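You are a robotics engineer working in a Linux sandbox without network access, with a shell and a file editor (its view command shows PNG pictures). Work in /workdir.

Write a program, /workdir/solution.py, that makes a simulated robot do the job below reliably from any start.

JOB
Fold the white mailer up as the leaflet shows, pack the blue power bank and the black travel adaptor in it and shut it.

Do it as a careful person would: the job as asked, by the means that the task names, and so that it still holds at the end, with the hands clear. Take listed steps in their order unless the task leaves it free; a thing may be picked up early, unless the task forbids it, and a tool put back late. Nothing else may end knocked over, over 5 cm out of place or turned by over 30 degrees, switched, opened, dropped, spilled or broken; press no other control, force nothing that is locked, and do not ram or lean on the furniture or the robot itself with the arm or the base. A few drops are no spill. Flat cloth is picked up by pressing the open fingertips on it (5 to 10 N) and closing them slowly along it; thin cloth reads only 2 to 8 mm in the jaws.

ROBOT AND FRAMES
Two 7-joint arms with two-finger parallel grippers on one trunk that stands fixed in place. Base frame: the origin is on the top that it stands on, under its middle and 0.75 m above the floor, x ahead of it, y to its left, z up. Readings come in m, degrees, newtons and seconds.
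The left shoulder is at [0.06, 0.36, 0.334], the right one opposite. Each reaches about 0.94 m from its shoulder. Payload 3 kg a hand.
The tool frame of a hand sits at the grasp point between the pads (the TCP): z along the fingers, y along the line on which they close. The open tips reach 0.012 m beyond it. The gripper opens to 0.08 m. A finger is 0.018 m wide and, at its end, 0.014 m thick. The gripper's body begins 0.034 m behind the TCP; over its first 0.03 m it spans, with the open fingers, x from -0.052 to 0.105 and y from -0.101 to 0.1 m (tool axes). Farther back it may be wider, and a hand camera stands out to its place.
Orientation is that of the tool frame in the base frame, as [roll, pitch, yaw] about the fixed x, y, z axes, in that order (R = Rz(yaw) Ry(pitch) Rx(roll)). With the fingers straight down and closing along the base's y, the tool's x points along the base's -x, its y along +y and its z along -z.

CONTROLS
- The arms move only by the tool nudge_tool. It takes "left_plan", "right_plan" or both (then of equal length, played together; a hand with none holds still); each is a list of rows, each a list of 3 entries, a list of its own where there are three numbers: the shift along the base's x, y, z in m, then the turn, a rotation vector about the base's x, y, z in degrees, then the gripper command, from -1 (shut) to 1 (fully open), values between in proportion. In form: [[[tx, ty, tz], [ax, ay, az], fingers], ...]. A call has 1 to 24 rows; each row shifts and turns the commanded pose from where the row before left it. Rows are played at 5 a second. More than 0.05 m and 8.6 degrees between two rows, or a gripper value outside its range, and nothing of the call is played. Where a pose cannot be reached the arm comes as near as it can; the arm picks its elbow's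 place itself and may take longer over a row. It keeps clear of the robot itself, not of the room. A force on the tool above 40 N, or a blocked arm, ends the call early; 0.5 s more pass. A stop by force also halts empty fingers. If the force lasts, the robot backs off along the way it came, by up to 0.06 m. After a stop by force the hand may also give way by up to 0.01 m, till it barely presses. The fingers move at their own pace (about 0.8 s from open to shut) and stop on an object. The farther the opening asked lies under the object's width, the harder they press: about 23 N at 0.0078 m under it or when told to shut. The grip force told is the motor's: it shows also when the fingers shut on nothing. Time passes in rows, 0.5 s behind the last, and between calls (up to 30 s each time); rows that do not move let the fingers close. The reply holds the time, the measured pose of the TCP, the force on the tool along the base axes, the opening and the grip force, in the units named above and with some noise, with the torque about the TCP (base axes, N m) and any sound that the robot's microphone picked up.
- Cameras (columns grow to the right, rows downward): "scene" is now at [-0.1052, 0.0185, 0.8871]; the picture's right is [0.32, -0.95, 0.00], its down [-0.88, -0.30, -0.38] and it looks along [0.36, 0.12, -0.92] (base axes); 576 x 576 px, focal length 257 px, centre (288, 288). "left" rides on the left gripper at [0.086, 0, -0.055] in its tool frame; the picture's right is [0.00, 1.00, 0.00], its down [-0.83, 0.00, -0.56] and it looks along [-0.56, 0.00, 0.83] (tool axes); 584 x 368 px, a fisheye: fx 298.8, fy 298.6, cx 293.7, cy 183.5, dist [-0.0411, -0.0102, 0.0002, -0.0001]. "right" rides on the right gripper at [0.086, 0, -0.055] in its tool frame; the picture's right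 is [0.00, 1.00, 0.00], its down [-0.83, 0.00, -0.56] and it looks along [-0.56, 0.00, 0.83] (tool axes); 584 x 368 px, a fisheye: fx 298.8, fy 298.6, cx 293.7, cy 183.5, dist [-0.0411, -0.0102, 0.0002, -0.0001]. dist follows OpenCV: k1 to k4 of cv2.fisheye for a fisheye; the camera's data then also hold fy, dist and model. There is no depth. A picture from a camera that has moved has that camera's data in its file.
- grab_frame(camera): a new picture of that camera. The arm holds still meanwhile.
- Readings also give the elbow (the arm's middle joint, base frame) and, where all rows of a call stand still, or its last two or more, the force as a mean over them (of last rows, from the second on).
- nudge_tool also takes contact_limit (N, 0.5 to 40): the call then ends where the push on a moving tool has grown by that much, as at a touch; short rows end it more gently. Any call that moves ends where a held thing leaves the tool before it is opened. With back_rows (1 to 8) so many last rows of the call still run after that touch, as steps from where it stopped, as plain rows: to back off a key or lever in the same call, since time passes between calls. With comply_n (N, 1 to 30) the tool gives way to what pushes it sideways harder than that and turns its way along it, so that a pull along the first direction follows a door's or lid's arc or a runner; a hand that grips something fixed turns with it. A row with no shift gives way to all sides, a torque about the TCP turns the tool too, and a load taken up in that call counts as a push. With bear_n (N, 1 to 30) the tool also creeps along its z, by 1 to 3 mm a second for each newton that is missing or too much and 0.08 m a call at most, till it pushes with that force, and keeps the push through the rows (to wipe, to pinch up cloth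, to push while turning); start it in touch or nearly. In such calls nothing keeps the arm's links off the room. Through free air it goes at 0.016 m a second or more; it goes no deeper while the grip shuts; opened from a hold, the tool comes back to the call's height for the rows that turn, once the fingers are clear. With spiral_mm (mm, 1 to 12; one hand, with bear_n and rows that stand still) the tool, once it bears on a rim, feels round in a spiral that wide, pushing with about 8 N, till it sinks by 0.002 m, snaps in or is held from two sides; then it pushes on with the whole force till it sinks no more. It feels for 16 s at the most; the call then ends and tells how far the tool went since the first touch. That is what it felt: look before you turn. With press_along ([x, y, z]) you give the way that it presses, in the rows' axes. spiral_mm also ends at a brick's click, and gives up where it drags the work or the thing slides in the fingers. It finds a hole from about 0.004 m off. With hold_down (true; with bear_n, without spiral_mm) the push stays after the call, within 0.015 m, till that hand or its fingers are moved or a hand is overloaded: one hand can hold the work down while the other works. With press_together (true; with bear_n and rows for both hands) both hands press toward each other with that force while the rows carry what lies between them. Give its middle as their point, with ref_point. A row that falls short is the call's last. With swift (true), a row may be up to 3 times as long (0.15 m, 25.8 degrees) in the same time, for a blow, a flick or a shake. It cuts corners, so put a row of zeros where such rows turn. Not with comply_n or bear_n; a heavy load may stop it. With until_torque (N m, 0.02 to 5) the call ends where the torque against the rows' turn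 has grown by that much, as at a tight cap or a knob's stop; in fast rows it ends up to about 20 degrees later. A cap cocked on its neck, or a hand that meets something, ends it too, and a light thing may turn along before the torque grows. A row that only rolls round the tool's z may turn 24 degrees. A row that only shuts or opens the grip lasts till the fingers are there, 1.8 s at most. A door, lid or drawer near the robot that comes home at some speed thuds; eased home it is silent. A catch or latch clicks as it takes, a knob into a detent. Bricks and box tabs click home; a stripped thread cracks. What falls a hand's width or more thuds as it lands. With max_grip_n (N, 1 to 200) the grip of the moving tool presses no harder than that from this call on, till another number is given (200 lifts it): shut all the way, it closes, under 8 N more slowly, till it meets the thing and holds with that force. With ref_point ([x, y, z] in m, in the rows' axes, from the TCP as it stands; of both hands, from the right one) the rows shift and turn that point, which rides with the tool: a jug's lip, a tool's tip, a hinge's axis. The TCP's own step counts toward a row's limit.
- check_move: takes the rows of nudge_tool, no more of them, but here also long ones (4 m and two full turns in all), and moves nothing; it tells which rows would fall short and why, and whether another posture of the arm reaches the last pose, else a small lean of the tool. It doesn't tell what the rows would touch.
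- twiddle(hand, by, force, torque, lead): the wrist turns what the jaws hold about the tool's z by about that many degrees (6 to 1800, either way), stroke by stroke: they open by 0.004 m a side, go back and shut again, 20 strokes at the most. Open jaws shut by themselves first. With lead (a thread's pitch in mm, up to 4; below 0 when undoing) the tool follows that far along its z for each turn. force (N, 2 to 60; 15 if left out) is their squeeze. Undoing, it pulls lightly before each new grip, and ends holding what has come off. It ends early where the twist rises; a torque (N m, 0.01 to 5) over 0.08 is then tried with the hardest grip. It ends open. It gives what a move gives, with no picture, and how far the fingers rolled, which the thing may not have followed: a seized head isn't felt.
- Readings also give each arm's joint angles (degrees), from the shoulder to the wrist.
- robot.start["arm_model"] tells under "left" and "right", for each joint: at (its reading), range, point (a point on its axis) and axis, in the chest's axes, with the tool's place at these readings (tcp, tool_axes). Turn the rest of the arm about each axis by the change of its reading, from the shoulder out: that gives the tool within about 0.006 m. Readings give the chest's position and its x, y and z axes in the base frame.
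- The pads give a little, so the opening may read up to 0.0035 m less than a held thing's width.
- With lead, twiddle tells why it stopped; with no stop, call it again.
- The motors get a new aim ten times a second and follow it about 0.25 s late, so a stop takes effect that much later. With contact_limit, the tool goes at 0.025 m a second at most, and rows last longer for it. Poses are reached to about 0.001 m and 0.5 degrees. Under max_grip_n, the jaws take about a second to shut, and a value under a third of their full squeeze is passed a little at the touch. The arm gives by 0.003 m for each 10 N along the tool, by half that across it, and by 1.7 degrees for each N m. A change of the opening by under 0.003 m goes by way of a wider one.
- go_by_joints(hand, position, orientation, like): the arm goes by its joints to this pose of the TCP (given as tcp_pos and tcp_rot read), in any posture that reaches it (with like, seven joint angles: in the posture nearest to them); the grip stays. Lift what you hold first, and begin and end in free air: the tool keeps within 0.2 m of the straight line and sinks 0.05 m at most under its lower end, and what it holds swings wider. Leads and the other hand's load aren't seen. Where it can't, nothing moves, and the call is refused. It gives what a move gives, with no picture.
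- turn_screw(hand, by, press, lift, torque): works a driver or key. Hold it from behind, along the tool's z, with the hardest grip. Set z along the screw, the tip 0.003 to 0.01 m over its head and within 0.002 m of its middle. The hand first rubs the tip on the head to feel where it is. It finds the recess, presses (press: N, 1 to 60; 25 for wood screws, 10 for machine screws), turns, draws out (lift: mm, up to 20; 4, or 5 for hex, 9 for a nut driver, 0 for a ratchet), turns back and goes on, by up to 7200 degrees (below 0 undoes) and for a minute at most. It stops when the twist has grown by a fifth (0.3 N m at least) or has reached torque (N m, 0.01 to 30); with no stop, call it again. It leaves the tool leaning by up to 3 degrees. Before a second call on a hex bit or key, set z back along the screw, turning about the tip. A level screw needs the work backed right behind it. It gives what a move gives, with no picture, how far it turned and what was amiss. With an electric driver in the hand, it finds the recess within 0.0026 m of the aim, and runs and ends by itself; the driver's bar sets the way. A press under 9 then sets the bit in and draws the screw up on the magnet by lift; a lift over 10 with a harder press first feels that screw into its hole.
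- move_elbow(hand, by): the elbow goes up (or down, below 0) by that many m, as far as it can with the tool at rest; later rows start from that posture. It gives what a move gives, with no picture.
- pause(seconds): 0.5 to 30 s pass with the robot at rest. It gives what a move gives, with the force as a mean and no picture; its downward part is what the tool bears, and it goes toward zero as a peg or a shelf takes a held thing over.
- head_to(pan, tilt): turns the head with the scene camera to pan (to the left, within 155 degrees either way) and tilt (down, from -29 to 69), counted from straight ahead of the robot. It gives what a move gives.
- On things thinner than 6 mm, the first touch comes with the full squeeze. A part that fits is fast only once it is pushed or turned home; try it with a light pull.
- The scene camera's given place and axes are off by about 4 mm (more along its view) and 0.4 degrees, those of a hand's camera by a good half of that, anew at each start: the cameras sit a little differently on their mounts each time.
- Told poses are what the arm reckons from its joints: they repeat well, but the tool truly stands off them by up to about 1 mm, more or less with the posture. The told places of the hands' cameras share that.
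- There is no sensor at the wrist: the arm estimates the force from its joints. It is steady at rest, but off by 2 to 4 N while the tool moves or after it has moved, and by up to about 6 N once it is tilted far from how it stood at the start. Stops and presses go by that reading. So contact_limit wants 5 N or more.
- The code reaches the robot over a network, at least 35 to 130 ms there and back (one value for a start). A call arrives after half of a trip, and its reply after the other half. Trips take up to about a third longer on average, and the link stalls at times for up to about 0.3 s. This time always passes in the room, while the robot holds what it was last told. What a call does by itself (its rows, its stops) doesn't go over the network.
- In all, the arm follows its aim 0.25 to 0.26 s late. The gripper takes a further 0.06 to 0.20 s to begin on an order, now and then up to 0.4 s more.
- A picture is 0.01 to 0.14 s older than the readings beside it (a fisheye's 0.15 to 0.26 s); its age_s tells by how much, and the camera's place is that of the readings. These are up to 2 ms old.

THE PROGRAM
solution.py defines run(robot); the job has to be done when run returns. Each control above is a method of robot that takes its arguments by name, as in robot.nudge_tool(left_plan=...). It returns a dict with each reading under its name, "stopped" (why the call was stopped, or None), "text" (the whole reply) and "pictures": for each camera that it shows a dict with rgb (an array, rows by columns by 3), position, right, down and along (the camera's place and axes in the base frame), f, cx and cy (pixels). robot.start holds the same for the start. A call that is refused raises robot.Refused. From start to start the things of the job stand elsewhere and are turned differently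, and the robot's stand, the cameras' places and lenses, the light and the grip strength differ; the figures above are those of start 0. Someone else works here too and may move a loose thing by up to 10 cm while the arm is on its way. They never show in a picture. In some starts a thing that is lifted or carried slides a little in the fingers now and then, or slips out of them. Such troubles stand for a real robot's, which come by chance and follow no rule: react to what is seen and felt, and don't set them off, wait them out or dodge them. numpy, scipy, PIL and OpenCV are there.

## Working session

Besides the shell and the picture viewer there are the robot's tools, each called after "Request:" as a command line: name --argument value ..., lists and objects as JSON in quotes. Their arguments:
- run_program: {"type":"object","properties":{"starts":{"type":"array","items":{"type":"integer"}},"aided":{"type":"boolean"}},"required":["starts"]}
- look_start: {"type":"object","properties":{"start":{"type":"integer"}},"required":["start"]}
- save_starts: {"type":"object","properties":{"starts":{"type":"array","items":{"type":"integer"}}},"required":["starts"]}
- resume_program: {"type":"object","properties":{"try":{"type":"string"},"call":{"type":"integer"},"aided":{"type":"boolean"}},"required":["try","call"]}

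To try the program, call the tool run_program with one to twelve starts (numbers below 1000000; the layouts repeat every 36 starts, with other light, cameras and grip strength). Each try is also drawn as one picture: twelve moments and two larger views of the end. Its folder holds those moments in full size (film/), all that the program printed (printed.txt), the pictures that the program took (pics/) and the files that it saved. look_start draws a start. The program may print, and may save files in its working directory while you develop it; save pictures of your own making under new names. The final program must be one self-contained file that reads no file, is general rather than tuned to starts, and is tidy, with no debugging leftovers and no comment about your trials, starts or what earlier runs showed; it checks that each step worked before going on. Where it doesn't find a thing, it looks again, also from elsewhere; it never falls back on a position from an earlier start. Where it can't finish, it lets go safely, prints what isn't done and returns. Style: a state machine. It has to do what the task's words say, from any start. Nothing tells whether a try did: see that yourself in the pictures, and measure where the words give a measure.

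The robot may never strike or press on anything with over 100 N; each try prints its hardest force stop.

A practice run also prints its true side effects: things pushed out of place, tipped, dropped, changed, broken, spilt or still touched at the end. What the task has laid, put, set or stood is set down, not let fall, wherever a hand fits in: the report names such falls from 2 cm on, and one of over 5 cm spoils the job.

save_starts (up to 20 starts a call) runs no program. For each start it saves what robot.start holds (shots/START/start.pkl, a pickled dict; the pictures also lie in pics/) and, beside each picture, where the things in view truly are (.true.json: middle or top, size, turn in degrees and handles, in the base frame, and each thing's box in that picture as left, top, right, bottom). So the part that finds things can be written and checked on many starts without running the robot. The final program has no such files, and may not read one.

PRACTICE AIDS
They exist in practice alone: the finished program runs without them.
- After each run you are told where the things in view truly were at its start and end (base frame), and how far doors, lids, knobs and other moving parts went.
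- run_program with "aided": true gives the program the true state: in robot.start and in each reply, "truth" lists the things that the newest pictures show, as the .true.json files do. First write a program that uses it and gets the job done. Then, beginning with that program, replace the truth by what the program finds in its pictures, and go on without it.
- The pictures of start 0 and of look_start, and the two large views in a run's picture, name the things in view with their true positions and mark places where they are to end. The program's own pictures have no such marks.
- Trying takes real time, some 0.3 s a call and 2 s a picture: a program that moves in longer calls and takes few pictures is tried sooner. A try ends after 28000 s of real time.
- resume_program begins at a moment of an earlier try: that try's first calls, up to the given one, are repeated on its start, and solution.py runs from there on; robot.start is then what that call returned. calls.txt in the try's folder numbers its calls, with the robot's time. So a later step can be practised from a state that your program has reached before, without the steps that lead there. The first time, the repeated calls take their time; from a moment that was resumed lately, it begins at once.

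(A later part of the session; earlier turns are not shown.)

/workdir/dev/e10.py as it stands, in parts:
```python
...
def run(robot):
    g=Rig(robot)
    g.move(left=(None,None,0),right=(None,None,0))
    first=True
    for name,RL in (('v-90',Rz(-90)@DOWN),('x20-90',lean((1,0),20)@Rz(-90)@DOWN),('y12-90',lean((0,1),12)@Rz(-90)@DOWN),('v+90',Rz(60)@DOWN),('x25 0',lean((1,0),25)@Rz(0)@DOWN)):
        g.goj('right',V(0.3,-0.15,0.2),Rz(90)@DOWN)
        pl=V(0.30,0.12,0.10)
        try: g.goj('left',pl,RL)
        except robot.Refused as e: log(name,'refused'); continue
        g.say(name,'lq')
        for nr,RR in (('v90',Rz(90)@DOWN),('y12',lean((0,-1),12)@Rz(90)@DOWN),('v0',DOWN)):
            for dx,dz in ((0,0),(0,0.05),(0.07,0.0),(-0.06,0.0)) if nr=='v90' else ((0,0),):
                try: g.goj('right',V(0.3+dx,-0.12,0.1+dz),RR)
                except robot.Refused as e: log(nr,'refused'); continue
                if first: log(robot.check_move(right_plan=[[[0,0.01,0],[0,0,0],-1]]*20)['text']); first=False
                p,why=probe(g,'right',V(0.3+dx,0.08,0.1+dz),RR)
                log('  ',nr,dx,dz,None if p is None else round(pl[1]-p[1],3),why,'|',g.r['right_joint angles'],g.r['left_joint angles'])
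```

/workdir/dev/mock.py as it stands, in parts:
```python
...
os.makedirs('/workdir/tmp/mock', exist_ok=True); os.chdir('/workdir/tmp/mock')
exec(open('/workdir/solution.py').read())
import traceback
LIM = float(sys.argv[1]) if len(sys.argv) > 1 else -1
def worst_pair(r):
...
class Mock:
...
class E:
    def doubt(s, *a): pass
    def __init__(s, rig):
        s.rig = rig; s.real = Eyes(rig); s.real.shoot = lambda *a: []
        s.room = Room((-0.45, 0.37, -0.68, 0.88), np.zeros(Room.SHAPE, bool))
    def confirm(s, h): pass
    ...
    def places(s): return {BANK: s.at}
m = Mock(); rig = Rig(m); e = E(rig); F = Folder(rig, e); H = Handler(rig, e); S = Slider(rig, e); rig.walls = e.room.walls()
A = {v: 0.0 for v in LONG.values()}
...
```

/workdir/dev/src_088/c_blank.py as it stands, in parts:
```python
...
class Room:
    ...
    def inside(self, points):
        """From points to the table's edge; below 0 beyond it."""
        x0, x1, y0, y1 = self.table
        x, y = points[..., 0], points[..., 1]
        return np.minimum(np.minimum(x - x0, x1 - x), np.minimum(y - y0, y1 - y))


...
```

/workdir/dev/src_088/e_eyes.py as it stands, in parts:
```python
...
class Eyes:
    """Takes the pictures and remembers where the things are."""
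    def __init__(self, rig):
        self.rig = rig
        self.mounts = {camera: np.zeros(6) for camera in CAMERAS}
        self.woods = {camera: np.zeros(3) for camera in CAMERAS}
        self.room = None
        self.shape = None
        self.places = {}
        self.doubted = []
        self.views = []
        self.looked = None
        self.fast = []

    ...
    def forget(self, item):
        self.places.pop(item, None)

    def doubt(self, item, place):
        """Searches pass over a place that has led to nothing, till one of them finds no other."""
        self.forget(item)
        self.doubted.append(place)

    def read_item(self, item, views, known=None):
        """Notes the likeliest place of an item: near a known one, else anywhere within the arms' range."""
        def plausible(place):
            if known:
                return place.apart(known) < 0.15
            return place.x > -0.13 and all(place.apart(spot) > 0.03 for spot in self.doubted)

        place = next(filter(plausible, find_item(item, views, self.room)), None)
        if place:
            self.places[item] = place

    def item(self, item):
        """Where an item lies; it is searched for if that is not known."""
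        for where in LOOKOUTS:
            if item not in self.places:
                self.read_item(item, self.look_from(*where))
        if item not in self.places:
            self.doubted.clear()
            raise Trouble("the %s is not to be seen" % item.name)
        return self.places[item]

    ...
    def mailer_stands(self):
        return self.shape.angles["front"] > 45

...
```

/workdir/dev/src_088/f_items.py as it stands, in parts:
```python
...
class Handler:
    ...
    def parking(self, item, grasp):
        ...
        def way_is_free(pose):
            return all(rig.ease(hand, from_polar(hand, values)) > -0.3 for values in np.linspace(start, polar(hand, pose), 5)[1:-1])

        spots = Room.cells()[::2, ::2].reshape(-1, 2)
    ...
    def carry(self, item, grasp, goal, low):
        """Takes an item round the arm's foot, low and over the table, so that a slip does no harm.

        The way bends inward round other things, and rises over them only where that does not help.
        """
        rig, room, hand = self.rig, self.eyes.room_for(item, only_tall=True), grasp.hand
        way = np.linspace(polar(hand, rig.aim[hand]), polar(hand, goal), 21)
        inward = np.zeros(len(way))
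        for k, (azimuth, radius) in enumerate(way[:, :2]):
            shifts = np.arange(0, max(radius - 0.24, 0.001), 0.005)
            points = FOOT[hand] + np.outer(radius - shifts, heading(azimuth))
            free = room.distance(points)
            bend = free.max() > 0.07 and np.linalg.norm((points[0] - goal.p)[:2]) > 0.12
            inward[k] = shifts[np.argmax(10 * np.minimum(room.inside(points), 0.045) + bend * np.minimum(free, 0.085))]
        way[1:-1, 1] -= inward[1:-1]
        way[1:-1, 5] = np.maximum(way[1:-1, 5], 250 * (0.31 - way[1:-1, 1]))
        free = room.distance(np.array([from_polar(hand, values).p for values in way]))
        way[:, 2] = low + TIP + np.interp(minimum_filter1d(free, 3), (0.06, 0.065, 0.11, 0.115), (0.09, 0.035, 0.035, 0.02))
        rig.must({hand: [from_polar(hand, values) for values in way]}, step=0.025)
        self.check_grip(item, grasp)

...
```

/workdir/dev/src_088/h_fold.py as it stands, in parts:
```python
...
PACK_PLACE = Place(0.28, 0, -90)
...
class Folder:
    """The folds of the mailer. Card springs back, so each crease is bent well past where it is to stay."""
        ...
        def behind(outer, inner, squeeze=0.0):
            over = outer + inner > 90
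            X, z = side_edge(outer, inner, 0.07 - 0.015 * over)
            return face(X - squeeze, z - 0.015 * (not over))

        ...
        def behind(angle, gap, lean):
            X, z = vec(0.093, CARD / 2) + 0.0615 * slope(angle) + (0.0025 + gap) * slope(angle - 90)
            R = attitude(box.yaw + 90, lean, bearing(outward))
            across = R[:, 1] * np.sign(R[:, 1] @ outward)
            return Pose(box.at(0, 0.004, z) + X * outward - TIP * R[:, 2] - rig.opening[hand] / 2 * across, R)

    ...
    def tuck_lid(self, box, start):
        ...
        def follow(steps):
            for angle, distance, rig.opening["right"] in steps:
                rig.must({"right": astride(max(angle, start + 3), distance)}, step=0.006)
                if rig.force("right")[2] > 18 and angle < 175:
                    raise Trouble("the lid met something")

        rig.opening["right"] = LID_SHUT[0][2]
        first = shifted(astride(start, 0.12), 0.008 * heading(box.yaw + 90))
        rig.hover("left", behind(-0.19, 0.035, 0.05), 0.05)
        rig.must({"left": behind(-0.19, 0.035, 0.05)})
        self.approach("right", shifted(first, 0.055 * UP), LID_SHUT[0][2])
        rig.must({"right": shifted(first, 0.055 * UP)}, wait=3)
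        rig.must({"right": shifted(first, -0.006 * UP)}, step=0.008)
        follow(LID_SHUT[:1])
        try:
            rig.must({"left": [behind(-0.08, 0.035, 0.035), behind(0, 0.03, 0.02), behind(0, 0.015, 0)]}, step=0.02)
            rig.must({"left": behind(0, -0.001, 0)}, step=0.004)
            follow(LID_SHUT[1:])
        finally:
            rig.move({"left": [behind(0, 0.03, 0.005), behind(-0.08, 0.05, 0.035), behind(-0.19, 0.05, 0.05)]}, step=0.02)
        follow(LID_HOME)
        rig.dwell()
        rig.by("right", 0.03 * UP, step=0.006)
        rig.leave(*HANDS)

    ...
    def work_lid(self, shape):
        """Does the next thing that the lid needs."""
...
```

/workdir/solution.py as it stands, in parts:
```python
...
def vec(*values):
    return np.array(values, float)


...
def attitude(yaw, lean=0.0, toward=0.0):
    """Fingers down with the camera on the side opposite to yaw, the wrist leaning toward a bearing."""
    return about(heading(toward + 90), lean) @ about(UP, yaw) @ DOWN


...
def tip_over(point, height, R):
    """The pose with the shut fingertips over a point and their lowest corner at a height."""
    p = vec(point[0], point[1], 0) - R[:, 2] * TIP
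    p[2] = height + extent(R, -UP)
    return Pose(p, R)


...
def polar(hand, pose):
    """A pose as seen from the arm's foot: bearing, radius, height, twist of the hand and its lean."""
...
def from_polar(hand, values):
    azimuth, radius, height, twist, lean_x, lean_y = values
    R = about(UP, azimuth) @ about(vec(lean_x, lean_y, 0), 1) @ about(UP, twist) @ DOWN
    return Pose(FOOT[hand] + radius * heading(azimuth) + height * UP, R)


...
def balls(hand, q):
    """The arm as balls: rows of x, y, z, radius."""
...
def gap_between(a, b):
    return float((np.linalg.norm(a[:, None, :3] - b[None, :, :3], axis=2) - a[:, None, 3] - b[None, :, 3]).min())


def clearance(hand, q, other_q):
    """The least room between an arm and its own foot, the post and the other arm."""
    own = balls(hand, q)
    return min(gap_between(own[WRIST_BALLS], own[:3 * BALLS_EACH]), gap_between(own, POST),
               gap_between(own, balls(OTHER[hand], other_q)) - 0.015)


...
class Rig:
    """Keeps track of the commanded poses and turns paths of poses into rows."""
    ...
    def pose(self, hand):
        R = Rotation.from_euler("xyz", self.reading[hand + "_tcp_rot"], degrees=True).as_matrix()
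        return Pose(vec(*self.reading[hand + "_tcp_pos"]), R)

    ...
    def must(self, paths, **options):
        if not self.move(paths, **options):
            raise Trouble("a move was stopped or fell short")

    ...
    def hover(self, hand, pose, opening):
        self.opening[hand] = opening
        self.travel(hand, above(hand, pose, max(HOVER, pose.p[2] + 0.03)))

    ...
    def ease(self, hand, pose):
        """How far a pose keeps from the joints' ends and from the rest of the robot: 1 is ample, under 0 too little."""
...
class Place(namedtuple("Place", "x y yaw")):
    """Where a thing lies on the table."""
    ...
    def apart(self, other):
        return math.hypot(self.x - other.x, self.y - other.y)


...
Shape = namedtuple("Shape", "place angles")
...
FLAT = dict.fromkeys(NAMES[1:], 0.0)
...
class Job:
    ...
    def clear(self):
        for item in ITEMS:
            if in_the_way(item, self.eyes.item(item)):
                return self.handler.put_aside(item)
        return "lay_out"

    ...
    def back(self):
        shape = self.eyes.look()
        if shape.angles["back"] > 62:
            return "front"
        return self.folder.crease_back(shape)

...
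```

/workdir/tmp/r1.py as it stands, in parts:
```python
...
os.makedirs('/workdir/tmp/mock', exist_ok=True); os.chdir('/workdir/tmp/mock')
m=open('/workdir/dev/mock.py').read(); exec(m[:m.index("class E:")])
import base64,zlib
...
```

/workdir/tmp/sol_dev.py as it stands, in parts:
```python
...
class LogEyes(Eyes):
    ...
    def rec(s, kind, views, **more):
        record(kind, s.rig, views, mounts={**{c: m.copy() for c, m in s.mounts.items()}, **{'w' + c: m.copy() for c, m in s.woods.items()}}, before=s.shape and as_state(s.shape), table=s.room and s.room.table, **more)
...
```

```bash
cd /workdir; python3 - <<'P'
import json, numpy as np, glob, cv2
c=json.load(open('runs/088_start181/pics/008_scene.json')); print({k:c[k] for k in c if k!='rgb'})
P0=np.array(c['position']); r,d,a=(np.array(c[k]) for k in ('right','down','along'))
def at(u,v,z):
    ray=a+r*(u-c['cx'])/c['f']+d*(v-c['cy'])/c['f']; return (P0+ray*(z-P0[2])/ray[2]).round(3)
for name,(u,v),z in (('top right',(415,97),0.265),('bottom right',(432,322),0.005),('bottom left',(150,320),0.005),('base back right',(444,223),0.005),('base front right',(437,327),0.0)):
    print(name,at(110+u/3,130+v/3,z))
# the same tracking on the other runs of this layout
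for run in sorted(glob.glob('runs/*_start145')+glob.glob('runs/*_start37')+glob.glob('runs/*_start1')):
    print(run, len(glob.glob(run+'/pics/*_scene.png')))
P
cat > tmp/tleaf.py <<'P'
import glob, cv2, numpy as np, sys
run=sys.argv[1]
fs=sorted(glob.glob('/workdir/runs/%s/pics/*_scene.png'%run))[1:]
g=lambda f: cv2.resize(cv2.imread(f,0),None,fx=4,fy=4,interpolation=cv2.INTER_CUBIC)
t=g('/workdir/runs/088_start181/pics/448_scene.png')[4*158:4*185,4*137:4*175]
t2=g('/workdir/runs/088_start181/pics/008_scene.png')[4*168:4*225,4*220:4*250]
for f in fs:
    im=g(f)[4*120:4*280,4*90:4*300]; o=f.split('/')[-1][:3]
    for T in (t,t2):
        r=cv2.matchTemplate(im,T,cv2.TM_CCOEFF_NORMED); y,x=np.unravel_index(r.argmax(),r.shape)
        o+=':%.0f,%.0f'%(x/4,y/4) if r.max()>0.7 else ':-'
    print(o,end='  ')
P
python3 tmp/tleaf.py 085_start145
```

```text
{'position': [-0.1036, 0.0, 0.886], 'right': [0.0004, -1.0, 0.0], 'down': [-0.9322, -0.0004, -0.3618], 'along': [0.3618, 0.0001, -0.9322], 'f': 234.4, 'cx': 288.0, 'cy': 288.0, 'age_s': 0.092}
top right [0.621 0.143 0.265]
bottom right [0.477 0.15  0.005]
bottom left [0.481 0.564 0.005]
base back right [0.658 0.141 0.005]
base front right [ 0.472  0.143 -0.   ]
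runs/002_start1 1
runs/067_start1 27
runs/069_start37 56
runs/085_start145 41
007:-:-  016:-:-  035:-:-  065:-:-  076:-:-  092:-:-  102:-:-  114:-:-  123:-:-  137:-:-  146:-:-  158:-:-  168:-:-  177:-:-  188:-:-  198:-:-  207:-:-  215:-:-  220:-:-  242:-:-  271:-:-  285:-:-  308:-:-  346:-:-  380:-:-  405:-:-  440:-:-  458:-:-  493:-:-  510:-:-  527:-:-  562:-:-  577:-:-  592:-:-  629:-:-  654:-:-  677:-:-  701:-:-  722:-:-  759:-:-  
```

```bash
cd /workdir; python3 - <<'P'
p='dev/src/h_fold.py'; s=open(p).read()
s=s.replace('''        rig.hover("left", behind(-0.19, 0.035, 0.05), 0.05)
        rig.must({"left": behind(-0.19, 0.035, 0.05)})
''','''        # Beside the mailer the left hand stays high and close, clear of what stands farther back.
        waiting, corner = behind(-0.19, 0.02, 0.08), behind(-0.125, 0.042, 0.08)
        rig.hover("left", waiting, 0.05)
        rig.must({"left": waiting})
''')
s=s.replace('''[behind(-0.08, 0.035, 0.035), behind(0, 0.03, 0.02), behind(0, 0.015, 0)]}, step=0.02)''','''[corner, behind(-0.08, 0.035, 0.04), behind(0, 0.03, 0.02), behind(0, 0.015, 0)]}, step=0.02)''')
s=s.replace('''[behind(0, 0.03, 0.005), behind(-0.08, 0.05, 0.035), behind(-0.19, 0.05, 0.05)]}''','''[behind(0, 0.03, 0.005), behind(-0.08, 0.05, 0.05), corner, waiting]}''')
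open(p,'w').write(s)
p='dev/src/f_items.py'; s=open(p).read()
s=s.replace('''            return all(rig.ease(hand, from_polar(hand, values)) > -0.3 for values in np.linspace(start, polar(hand, pose), 5)[1:-1])
''','''            way = np.linspace(start, polar(hand, pose), 5)[1:-1]
            return all(rig.ease(hand, from_polar(hand, values)) > -0.3 for values in way)
''')
open(p,'w').write(s)
P
cat > tmp/tlid.py <<'P'
import sys
src=open('/workdir/dev/mock.py').read().split("m = Mock()")[0].replace("exec(open('/workdir/solution.py').read())","exec(open(%r).read())"%sys.argv[1]).replace("float(sys.argv[1]) if len(sys.argv) > 1 else -1","-1")
exec(src)
# leaflet as a cloud of points
ys=np.arange(0.14,0.56,0.005); zs=np.arange(0.0,0.2651,0.005)
L=np.array([(0.474+0.554*z,y,z) for y in ys for z in zs])
def box_dist(pose,lo,hi,pts):
    q=(pts-pose.p)@pose.R; return np.linalg.norm(np.maximum(np.maximum(lo-q,q-hi),0),axis=1).min()
def cloud(pose,lo,hi):
    g=np.stack(np.meshgrid(*[np.linspace(a,b,12) for a,b in zip(lo,hi)]),-1).reshape(-1,3); return g@pose.R.T+pose.p
BODY=(vec(-0.035,-0.101,-0.11),vec(0.035,0.101,-0.034)); CAM=(vec(-0.052,-0.022,-0.1),vec(0.105,0.022,-0.04))
class M(Mock):
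    def nudge_tool(s,left_plan=None,right_plan=None,**o):
        for k in range(len(left_plan or right_plan)):
            r=super().nudge_tool(left_plan and left_plan[k:k+1],right_plan and right_plan[k:k+1],**o)
            b=balls('left',vec(*r['left_joint angles']))[:50]
            d=min(box_dist(s.P['left'],*BODY,L),box_dist(s.P['left'],*CAM,L),gap_between(b,np.c_[L[::3],0*L[::3,0]]))
            hh=min(box_dist(s.P['left'],*A,cloud(s.P['right'],*B)) for A in (BODY,CAM) for B in (BODY,CAM))
            if left_plan: s.rec.append((s.P['left'].p.round(3),round(d,3),round(hh,3),round(clearance('left',vec(*r['left_joint angles']),vec(*r['right_joint angles'])),3),round(rig.ease('left',s.P['left']),2)))
        return r
m=M(); m.rec=[]; rig=Rig(m); e=E(rig); F=Folder(rig,e); m.tag='lid'
F.work_lid(Shape(PACK_PLACE,{**FLAT,'back':87,'lid':36}))
print('leaflet',min(r[1] for r in m.rec),'hands',min(r[2] for r in m.rec),'arms',min(r[3] for r in m.rec),'ease',min(r[4] for r in m.rec), m.worst)
if len(sys.argv)>2:
    for r in m.rec: print(*r)
P
cat dev/src/*.py > tmp/final_v3.py; python3 tmp/tlid.py /workdir/tmp/final_v2.py; python3 tmp/tlid.py /workdir/tmp/final_v3.py v
grep -c "slipped" runs/0[678]*/printed.txt runs/0[678]*/log.txt 2>/dev/null | grep -v ":0"; ls -d runs/0[678]* | wc -l
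```

```text
leaflet 0.0 hands 0.005 arms 0.005 ease 1.0 {'lid': -0.001}
leaflet 0.015 hands 0.005 arms 0.005 ease 1.0 {'lid': -0.001}
[0.378 0.19  0.153] 0.039 0.35 0.221 1.0
[0.383 0.174 0.153] 0.034 0.047 0.063 1.0
[0.389 0.158 0.153] 0.03 0.04 0.056 1.0
[0.394 0.141 0.153] 0.025 0.04 0.052 1.0
[0.4   0.125 0.153] 0.02 0.045 0.05 1.0
[0.398 0.114 0.143] 0.017 0.044 0.047 1.0
[0.396 0.103 0.133] 0.02 0.046 0.046 1.0
[0.394 0.091 0.123] 0.029 0.048 0.047 1.0
[0.393 0.08  0.113] 0.039 0.044 0.049 1.0
[0.392 0.064 0.109] 0.054 0.04 0.051 1.0
[0.391 0.048 0.105] 0.07 0.041 0.049 1.0
[0.39  0.032 0.101] 0.071 0.043 0.046 1.0
[0.389 0.016 0.097] 0.074 0.044 0.042 1.0
[0.388 0.    0.093] 0.079 0.046 0.038 1.0
[ 0.38  -0.     0.083] 0.081 0.046 0.029 1.0
[ 0.373 -0.     0.073] 0.082 0.047 0.017 1.0
[ 0.369 -0.     0.073] 0.085 0.043 0.014 1.0
[ 0.365 -0.     0.073] 0.088 0.04 0.011 1.0
[ 0.361 -0.     0.073] 0.092 0.037 0.008 1.0
[ 0.357 -0.     0.073] 0.095 0.034 0.005 1.0
[ 0.372 -0.     0.076] 0.084 0.005 0.016 1.0
[ 0.388 -0.     0.078] 0.073 0.016 0.028 1.0
[0.392 0.016 0.087] 0.067 0.02 0.029 1.0
[0.396 0.032 0.096] 0.064 0.024 0.029 1.0
[0.4   0.048 0.105] 0.064 0.028 0.031 1.0
[0.404 0.064 0.114] 0.054 0.032 0.034 1.0
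[0.408 0.08  0.123] 0.038 0.042 0.037 1.0
[0.405 0.095 0.133] 0.024 0.043 0.036 1.0
[0.402 0.11  0.143] 0.015 0.04 0.038 1.0
[0.4   0.125 0.153] 0.02 0.037 0.042 1.0
[0.394 0.141 0.153] 0.025 0.032 0.045 1.0
[0.389 0.158 0.153] 0.03 0.034 0.05 1.0
[0.383 0.174 0.153] 0.034 0.043 0.057 1.0
[0.378 0.19  0.153] 0.039 0.056 0.065 1.0
[0.378 0.19  0.168] 0.046 0.063 0.076 1.0
[0.378 0.19  0.183] 0.054 0.063 0.076 1.0
[0.378 0.19  0.203] 0.063 0.063 0.076 1.0
[0.378 0.19  0.203] 0.063 0.063 0.075 1.0
runs/068_start3/printed.txt:1
runs/072_start60/printed.txt:1
runs/077_start94/printed.txt:1
runs/085_start168/printed.txt:1
runs/086_start168/printed.txt:3
runs/087_start168/printed.txt:6
runs/088_start171/printed.txt:1
runs/088_start181/printed.txt:1
runs/088_start199/printed.txt:1
runs/088_start204/printed.txt:1
runs/068_start3/log.txt:1
runs/072_start60/log.txt:1
runs/077_start94/log.txt:1
runs/086_start168/log.txt:3
runs/087_start168/log.txt:6
103
```

```bash
cd /workdir; cat > tmp/inside.py <<'P'
import glob, cv2, numpy as np, sys, json
# for each run: the third last look (both items in, lid still open) and the last look
rows=[]
for run in sorted(glob.glob('/workdir/runs/%s_*'%sys.argv[1])):
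    fs=sorted(glob.glob(run+'/pics/*_scene.png'),key=lambda f:int(f.split('/')[-1].split('_')[0]))
    t=[]
    for f in (fs[-3],fs[-1]):
        c=json.load(open(f[:-3]+'json')); q=np.array((0.29,0,0.04))-c['position']; z=q@c['along']
        u,v=int(c['cx']+c['f']*(q@c['right'])/z),int(c['cy']+c['f']*(q@c['down'])/z); h=int(0.15*c['f']/z)
        t.append(cv2.resize(cv2.imread(f)[v-h:v+h,u-h:u+h],(190,190),interpolation=cv2.INTER_CUBIC))
    im=np.hstack(t); cv2.putText(im,run.split('start')[-1],(3,16),0,0.6,(0,255,255),2); rows.append(im)
while len(rows)%3: rows.append(0*rows[0])
cv2.imwrite('/workdir/tmp/inside.png',np.vstack([np.hstack(rows[i:i+3]) for i in range(0,len(rows),3)]))
P
python3 tmp/inside.py 088
```

```text
(no output)
```

View /workdir/tmp/inside.png

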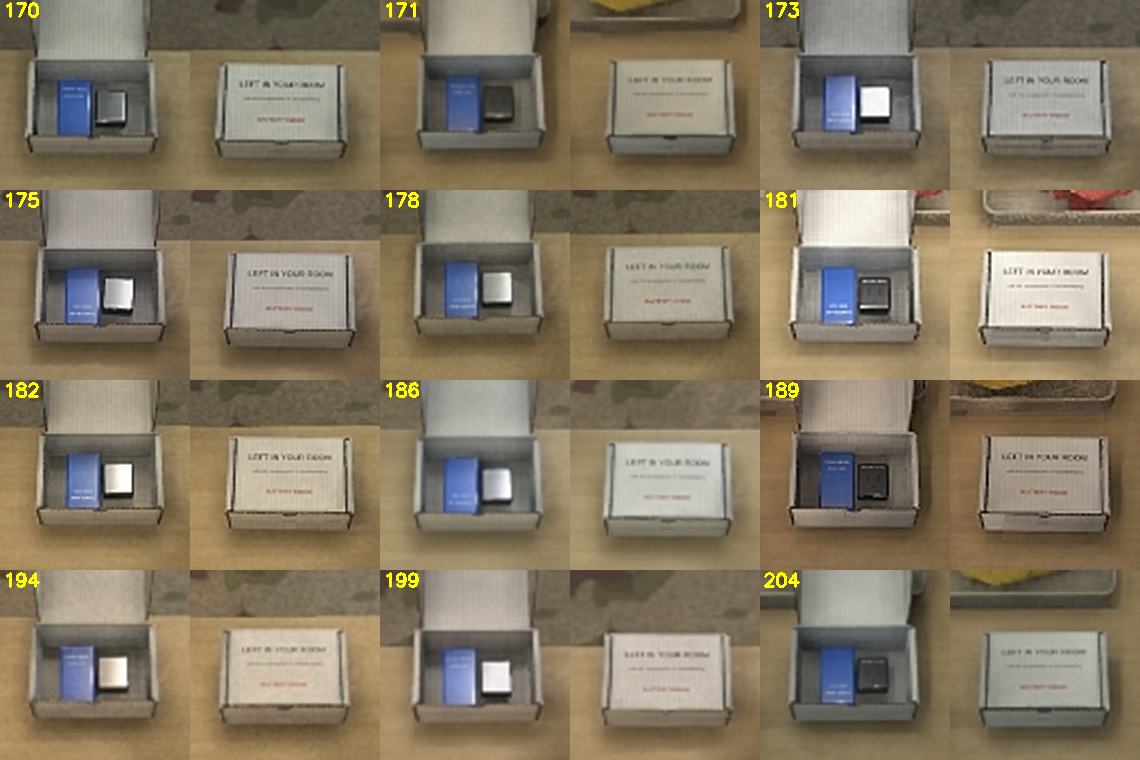

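```bash
cd /workdir; python3 - <<'P'
import glob, cv2, numpy as np, json
rows=[]
for n in (171,181,199,204):
    run='runs/088_start%d'%n
    fs=sorted(glob.glob(run+'/pics/*_scene.png'),key=lambda f:int(f.split('/')[-1].split('_')[0]))[-10:-2]
    t=[]
    for f in fs:
        im=cv2.imread(f)[150:380,90:450] if n!=181 else cv2.imread(f)[150:380,180:540]
        im=im.copy(); cv2.putText(im,'%d %s'%(n,f.split('/')[-1][:3]),(3,16),0,0.6,(0,255,255),2); t.append(im)
    rows+= [np.hstack(t[:4]),np.hstack(t[4:])]
    L=[l.split() for l in open(run+'/calls.txt')]; T=[float(l[1]) for l in L]
    print(n,[(L[i][0],round(T[i]-T[i-1],1)) for i in range(len(L)-260,len(L)-60) if L[i][3]=='nudge_tool' and T[i]-T[i-1]>4.2])
cv2.imwrite('tmp/slips.png',np.vstack(rows))
P
```

```text
171 [('476', 5.2), ('484', 5.0), ('526', 4.5), ('529', 4.9), ('552', 5.1), ('578', 4.4), ('606', 5.2), ('607', 5.1)]
181 [('585', 5.2), ('593', 5.0), ('662', 4.3), ('665', 5.1), ('714', 4.3)]
199 [('460', 5.3), ('468', 5.1), ('513', 4.7), ('514', 4.6), ('534', 4.4), ('583', 4.4), ('586', 5.1), ('609', 4.6), ('610', 4.4)]
204 [('540', 4.5), ('543', 4.9), ('566', 5.3), ('567', 5.0), ('590', 4.2), ('591', 4.2), ('689', 4.4), ('692', 4.5), ('693', 4.6), ('716', 4.8), ('717', 4.8)]
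```

View /workdir/tmp/slips.png

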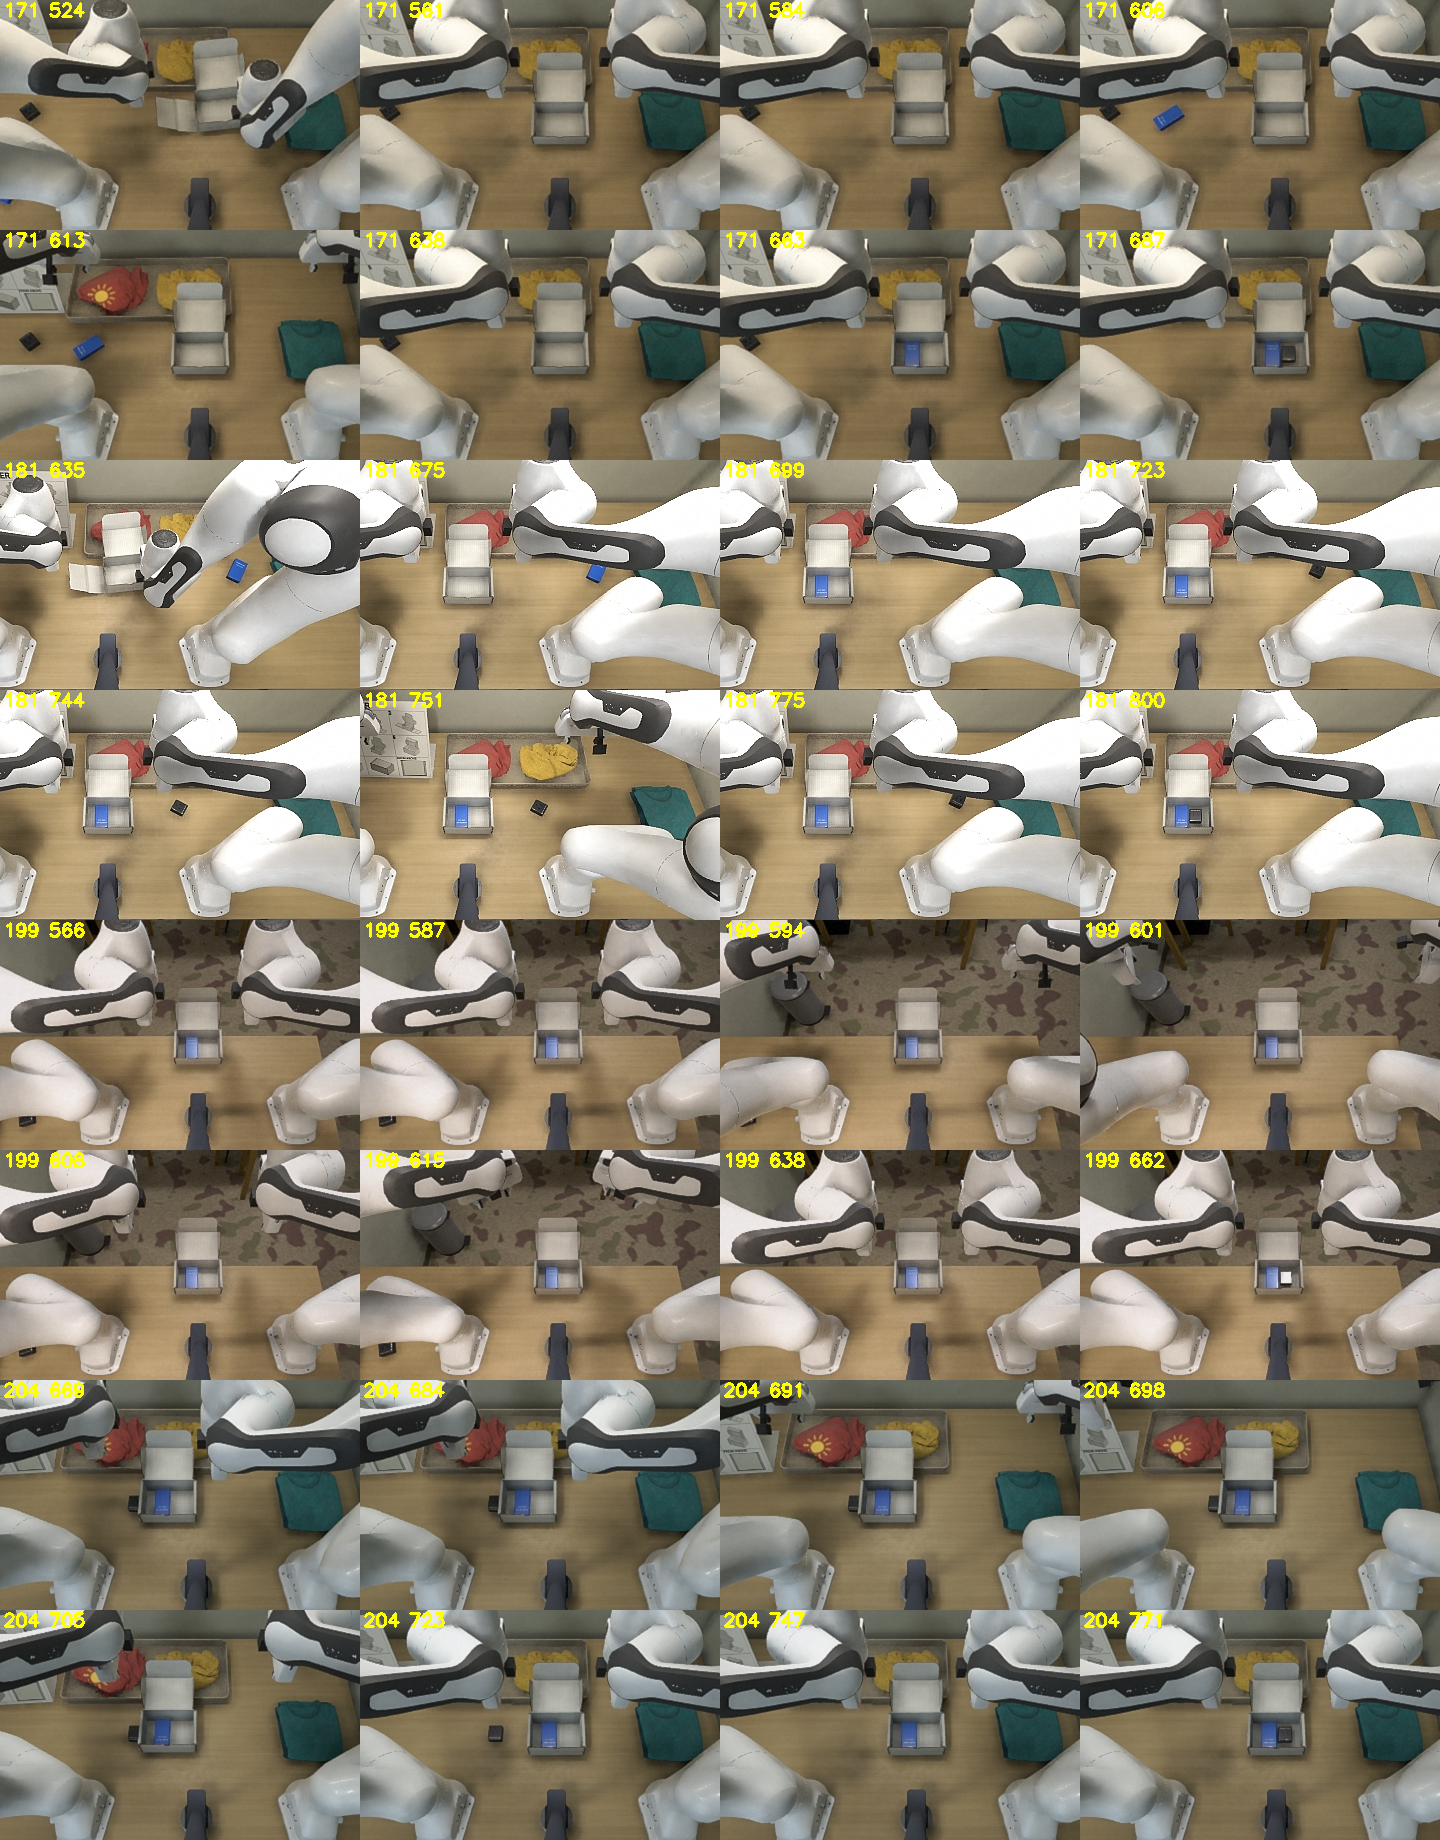

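```bash
cd /workdir; ls runs/088_start204/pics | grep png | awk -F_ '$1>=600 && $1<=710' | tr '\n' ' '; python3 - <<'P'
import glob, cv2, numpy as np
fs=[f for f in sorted(glob.glob('runs/088_start204/pics/*.png')) if 615<=int(f.split('/')[-1].split('_')[0])<=683]
t=[]
for f in fs:
    im=cv2.imread(f); im=im[100:468] if 'scene' in f else im[:,4:580]; im=cv2.resize(im,(432,276)); cv2.putText(im,f.split('/')[-1][:-4],(3,16),0,0.6,(0,255,255),2); t.append(im)
while len(t)%4: t.append(0*t[0])
cv2.imwrite('tmp/slips.png',np.vstack([np.hstack(t[i:i+4]) for i in range(0,len(t),4)]))
P
```

```text
604_left.png 621_scene.png 622_left.png 623_right.png 628_left.png 644_scene.png 645_left.png 646_right.png 651_scene.png 652_left.png 653_right.png 657_right.png 669_scene.png 670_left.png 671_right.png 676_right.png 684_scene.png 685_left.png 686_right.png 691_scene.png 692_left.png 693_right.png 698_scene.png 699_left.png 700_right.png 705_scene.png 706_left.png 707_right.png 
```

View /workdir/tmp/slips.png

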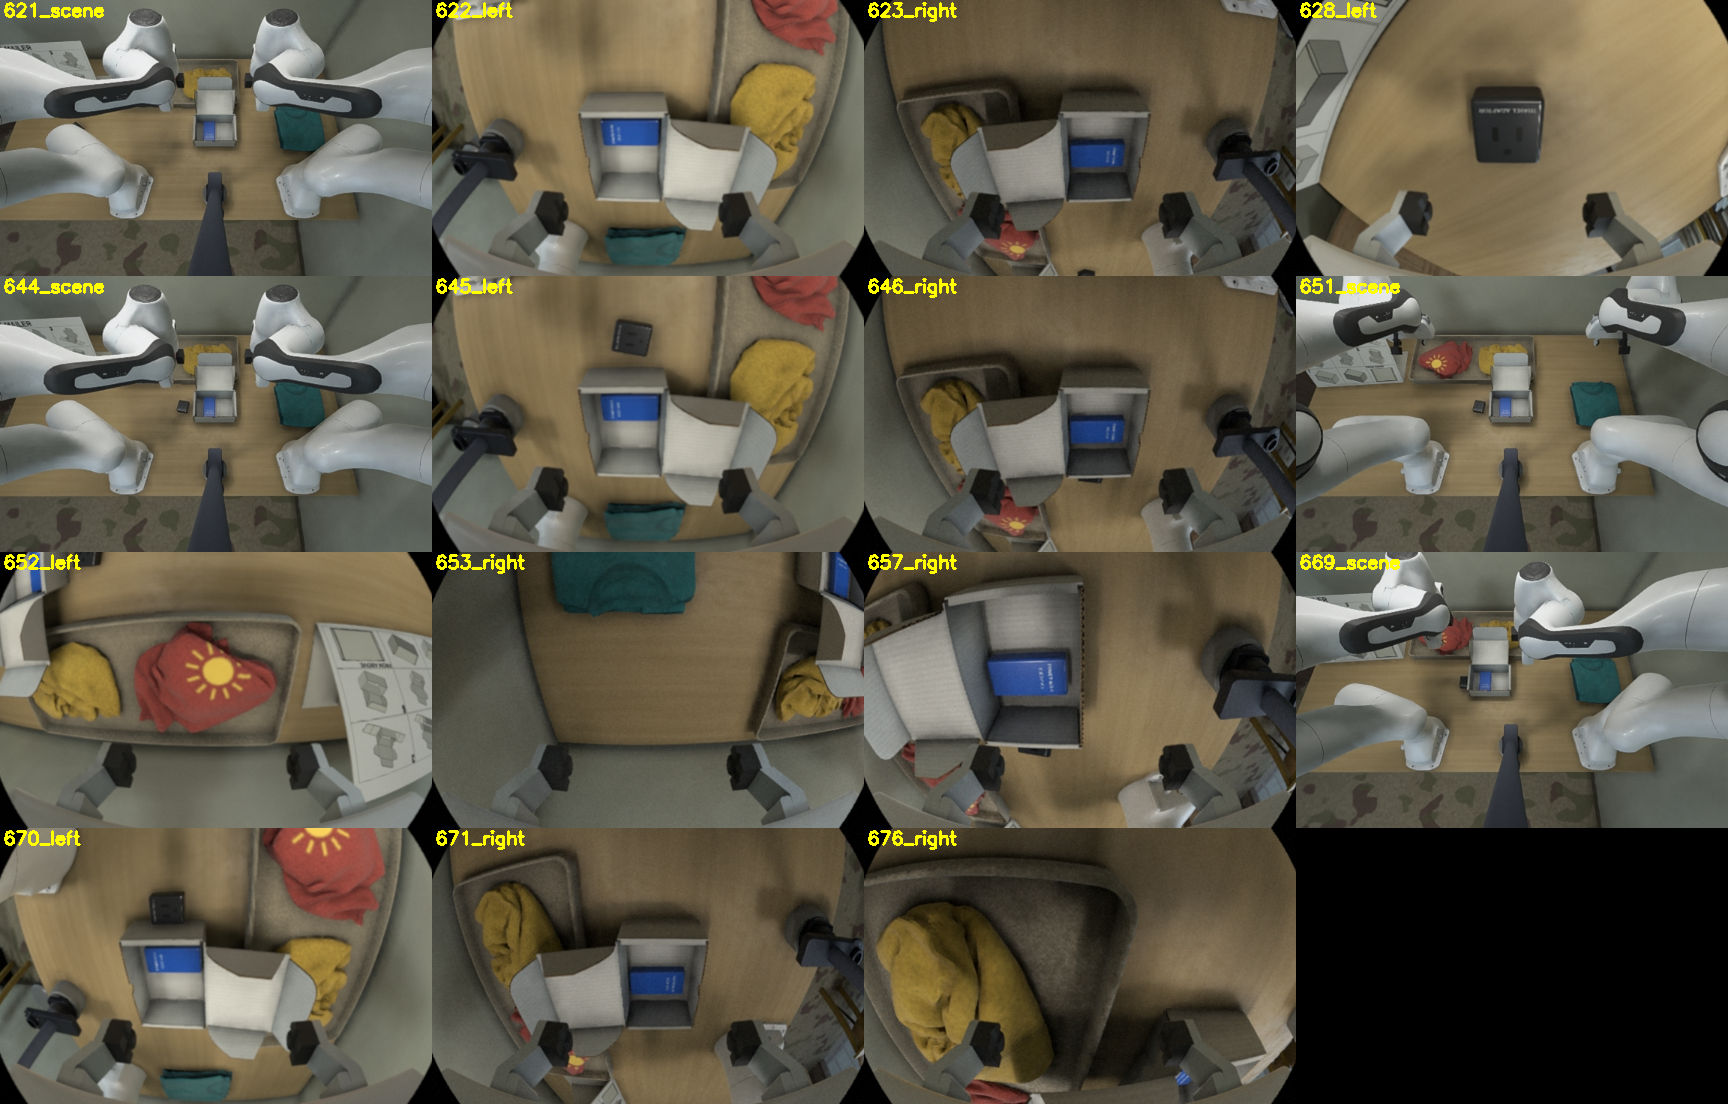

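```bash
cd /workdir; python3 - <<'P'
p='dev/src/e_eyes.py'; s=open(p).read()
s=s.replace('''        self.doubted = []
''','''        self.doubted = []
        self.trails = {}
''')
s=s.replace('''    def read_item(self, item, views, known=None):
        """Notes the likeliest place of an item: near a known one, else anywhere within the arms' range."""
''','''    def note_trail(self, item, poses):
        """Searches keep to the way that an item was last carried, till one of them finds nothing there."""
        self.trails[item] = [Place(*pose.p[:2], 0) for pose in poses]

    def read_item(self, item, views, known=None):
        """Notes the likeliest place of an item: near a known one, else within the arms' range."""
''')
s=s.replace('''            return place.x > -0.13 and all(place.apart(spot) > 0.03 for spot in self.doubted)
''','''            return (place.x > -0.13 and all(place.apart(spot) > 0.03 for spot in self.doubted)
                    and any(place.apart(spot) < 0.15 for spot in self.trails.get(item, [place])))
''')
s=s.replace('''            self.doubted.clear()
''','''            self.doubted.clear()
            self.trails.clear()
''')
open(p,'w').write(s)
p='dev/src/f_items.py'; s=open(p).read()
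s=s.replace('''        rig.must({hand: [from_polar(hand, values) for values in way]}, step=0.025)
''','''        poses = [from_polar(hand, values) for values in way]
        self.eyes.note_trail(item, poses)
        rig.must({hand: poses}, step=0.025)
''')
open(p,'w').write(s)
p='dev/mock.py'; s=open(p).read()
if 'note_trail' not in s:
    s=s.replace("    def doubt(s, *a): pass\n","    def doubt(s, *a): pass\n    def note_trail(s, it, poses): s.real.note_trail(it, poses)\n    def mailer_stands(s): return False\n")
open(p,'w').write(s)
P
dev/build.sh dev/full_truth.py; timeout 200 python3 dev/mock.py 2>&1 | tail -40
cat dev/src/*.py > solution.py; cp solution.py tmp/final_v3.py; cp -r dev/src dev/src_089; python3 -m py_compile solution.py; awk 'length>130' solution.py | wc -l
cat > tmp/ttrail.py <<'P'
import sys; sys.path.insert(0,'/workdir/tmp'); import final_v3 as F
e=F.Eyes(None); cands=[F.Place(0.48,-0.06,0),F.Place(0.28,0.17,5)]
F.find_item=lambda *a: cands
e.read_item(F.ADAPTOR,[]); print(e.places); e.forget(F.ADAPTOR)
e.note_trail(F.ADAPTOR,[F.tip_over((0.3,y),0.03,F.attitude(0)) for y in (0.6,0.4,0.16)]); e.read_item(F.ADAPTOR,[]); print(e.places)
P
python3 tmp/ttrail.py; diff tmp/final_v2.py solution.py
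```

```text
   UNREACHABLE rcatch left [0.296  0.212  0.0824]
   UNREACHABLE rcatch left [0.295  0.212  0.0804]
   UNREACHABLE rcatch left [0.294  0.212  0.0784]
   UNREACHABLE rcatch left [0.294  0.212  0.0754]
   UNREACHABLE rcatch left [0.294  0.212  0.0724]
   UNREACHABLE rcatch left [0.294  0.212  0.0694]
   UNREACHABLE rcatch left [0.294  0.212  0.0684]
   UNREACHABLE rcatch left [0.294  0.212  0.0684]
   trouble rcatch the mailer has slipped from the hand that holds it
   UNREACHABLE rcatch/look left [0.294  0.212  0.0684]
rcatch t=23 0.135 0.135
lcatch t=287 -0.015 0.126
   UNREACHABLE rroll left [0.296  0.212  0.0944]
   UNREACHABLE rroll left [0.296  0.212  0.0824]
   UNREACHABLE rroll left [0.295  0.212  0.0804]
   UNREACHABLE rroll left [0.294  0.212  0.0784]
   UNREACHABLE rroll left [0.294  0.212  0.0754]
   UNREACHABLE rroll left [0.294  0.212  0.0724]
   UNREACHABLE rroll left [0.294  0.212  0.0694]
   UNREACHABLE rroll left [0.294  0.212  0.0684]
   UNREACHABLE rroll left [0.294  0.212  0.0684]
   trouble rroll the mailer has slipped from the hand that holds it
   UNREACHABLE rroll/look left [0.294  0.212  0.0684]
rroll t=23 0.135 0.135
lroll t=307 -0.015 0.126
lid-79 t=30 0.136 0.136
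lid36 t=46 -0.001 0.075
lid75 t=19 0.073 0.138
asidePlace(x=0.15, y=-0.18, yaw=-51) t=37 0.021 0.168
packPlace(x=0.15, y=-0.18, yaw=-51) t=34 0.021 0.15
asidePlace(x=0.18, y=0.55, yaw=74) t=30 0.096 0.168
packPlace(x=0.18, y=0.55, yaw=74) t=30 0.096 0.168
asidePlace(x=0.03, y=0.7, yaw=41) t=29 0.137 0.168
packPlace(x=0.03, y=0.7, yaw=41) t=38 0.097 0.15
   trouble asidePlace(x=0.28, y=-0.6, yaw=10) the blue power bank is out of reach
asidePlace(x=0.28, y=-0.6, yaw=10) t=1 None 0.168
   trouble packPlace(x=0.28, y=-0.6, yaw=10) the blue power bank is out of reach
packPlace(x=0.28, y=-0.6, yaw=10) t=1 None 0.168
asidePlace(x=0.08, y=-0.15, yaw=-96) t=36 0.029 0.168
packPlace(x=0.08, y=-0.15, yaw=-96) t=36 0.029 0.168
0
{Item(name='black travel adaptor', width=0.05, length=0.056, height=0.026, ways=4): Place(x=0.48, y=-0.06, yaw=0)}
{Item(name='black travel adaptor', width=0.05, length=0.056, height=0.026, ways=4): Place(x=0.28, y=0.17, yaw=5)}
1170a1171
>         self.trails = {}
1236a1238,1241
>     def note_trail(self, item, poses):
>         """Searches keep to the way that an item was last carried, till one of them finds nothing there."""
>         self.trails[item] = [Place(*pose.p[:2], 0) for pose in poses]
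> 
1238c1243
<         """Notes the likeliest place of an item: near a known one, else anywhere within the arms' range."""
---
>         """Notes the likeliest place of an item: near a known one, else within the arms' range."""
1242c1247,1248
<             return place.x > -0.13 and all(place.apart(spot) > 0.03 for spot in self.doubted)
---
>             return (place.x > -0.13 and all(place.apart(spot) > 0.03 for spot in self.doubted)
>                     and any(place.apart(spot) < 0.15 for spot in self.trails.get(item, [place])))
1254a1261
>             self.trails.clear()
1407c1414,1415
<             return all(rig.ease(hand, from_polar(hand, values)) > -0.3 for values in np.linspace(start, polar(hand, pose), 5)[1:-1])
---
>             way = np.linspace(start, polar(hand, pose), 5)[1:-1]
>             return all(rig.ease(hand, from_polar(hand, values)) > -0.3 for values in way)
1507c1515,1517
<         rig.must({hand: [from_polar(hand, values) for values in way]}, step=0.025)
---
>         poses = [from_polar(hand, values) for values in way]
>         self.eyes.note_trail(item, poses)
>         rig.must({hand: poses}, step=0.025)
2179,2180c2189,2192
<         rig.hover("left", behind(-0.19, 0.035, 0.05), 0.05)
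<         rig.must({"left": behind(-0.19, 0.035, 0.05)})
---
>         # Beside the mailer the left hand stays high and close, clear of what stands farther back.
>         waiting, corner = behind(-0.19, 0.02, 0.08), behind(-0.125, 0.042, 0.08)
>         rig.hover("left", waiting, 0.05)
>         rig.must({"left": waiting})
2186c2198
<             rig.must({"left": [behind(-0.08, 0.035, 0.035), behind(0, 0.03, 0.02), behind(0, 0.015, 0)]}, step=0.02)
---
>             rig.must({"left": [corner, behind(-0.08, 0.035, 0.04), behind(0, 0.03, 0.02), behind(0, 0.015, 0)]}, step=0.02)
2190c2202
<             rig.move({"left": [behind(0, 0.03, 0.005), behind(-0.08, 0.05, 0.035), behind(-0.19, 0.05, 0.05)]}, step=0.02)
---
>             rig.move({"left": [behind(0, 0.03, 0.005), behind(-0.08, 0.05, 0.05), corner, waiting]}, step=0.02)
```

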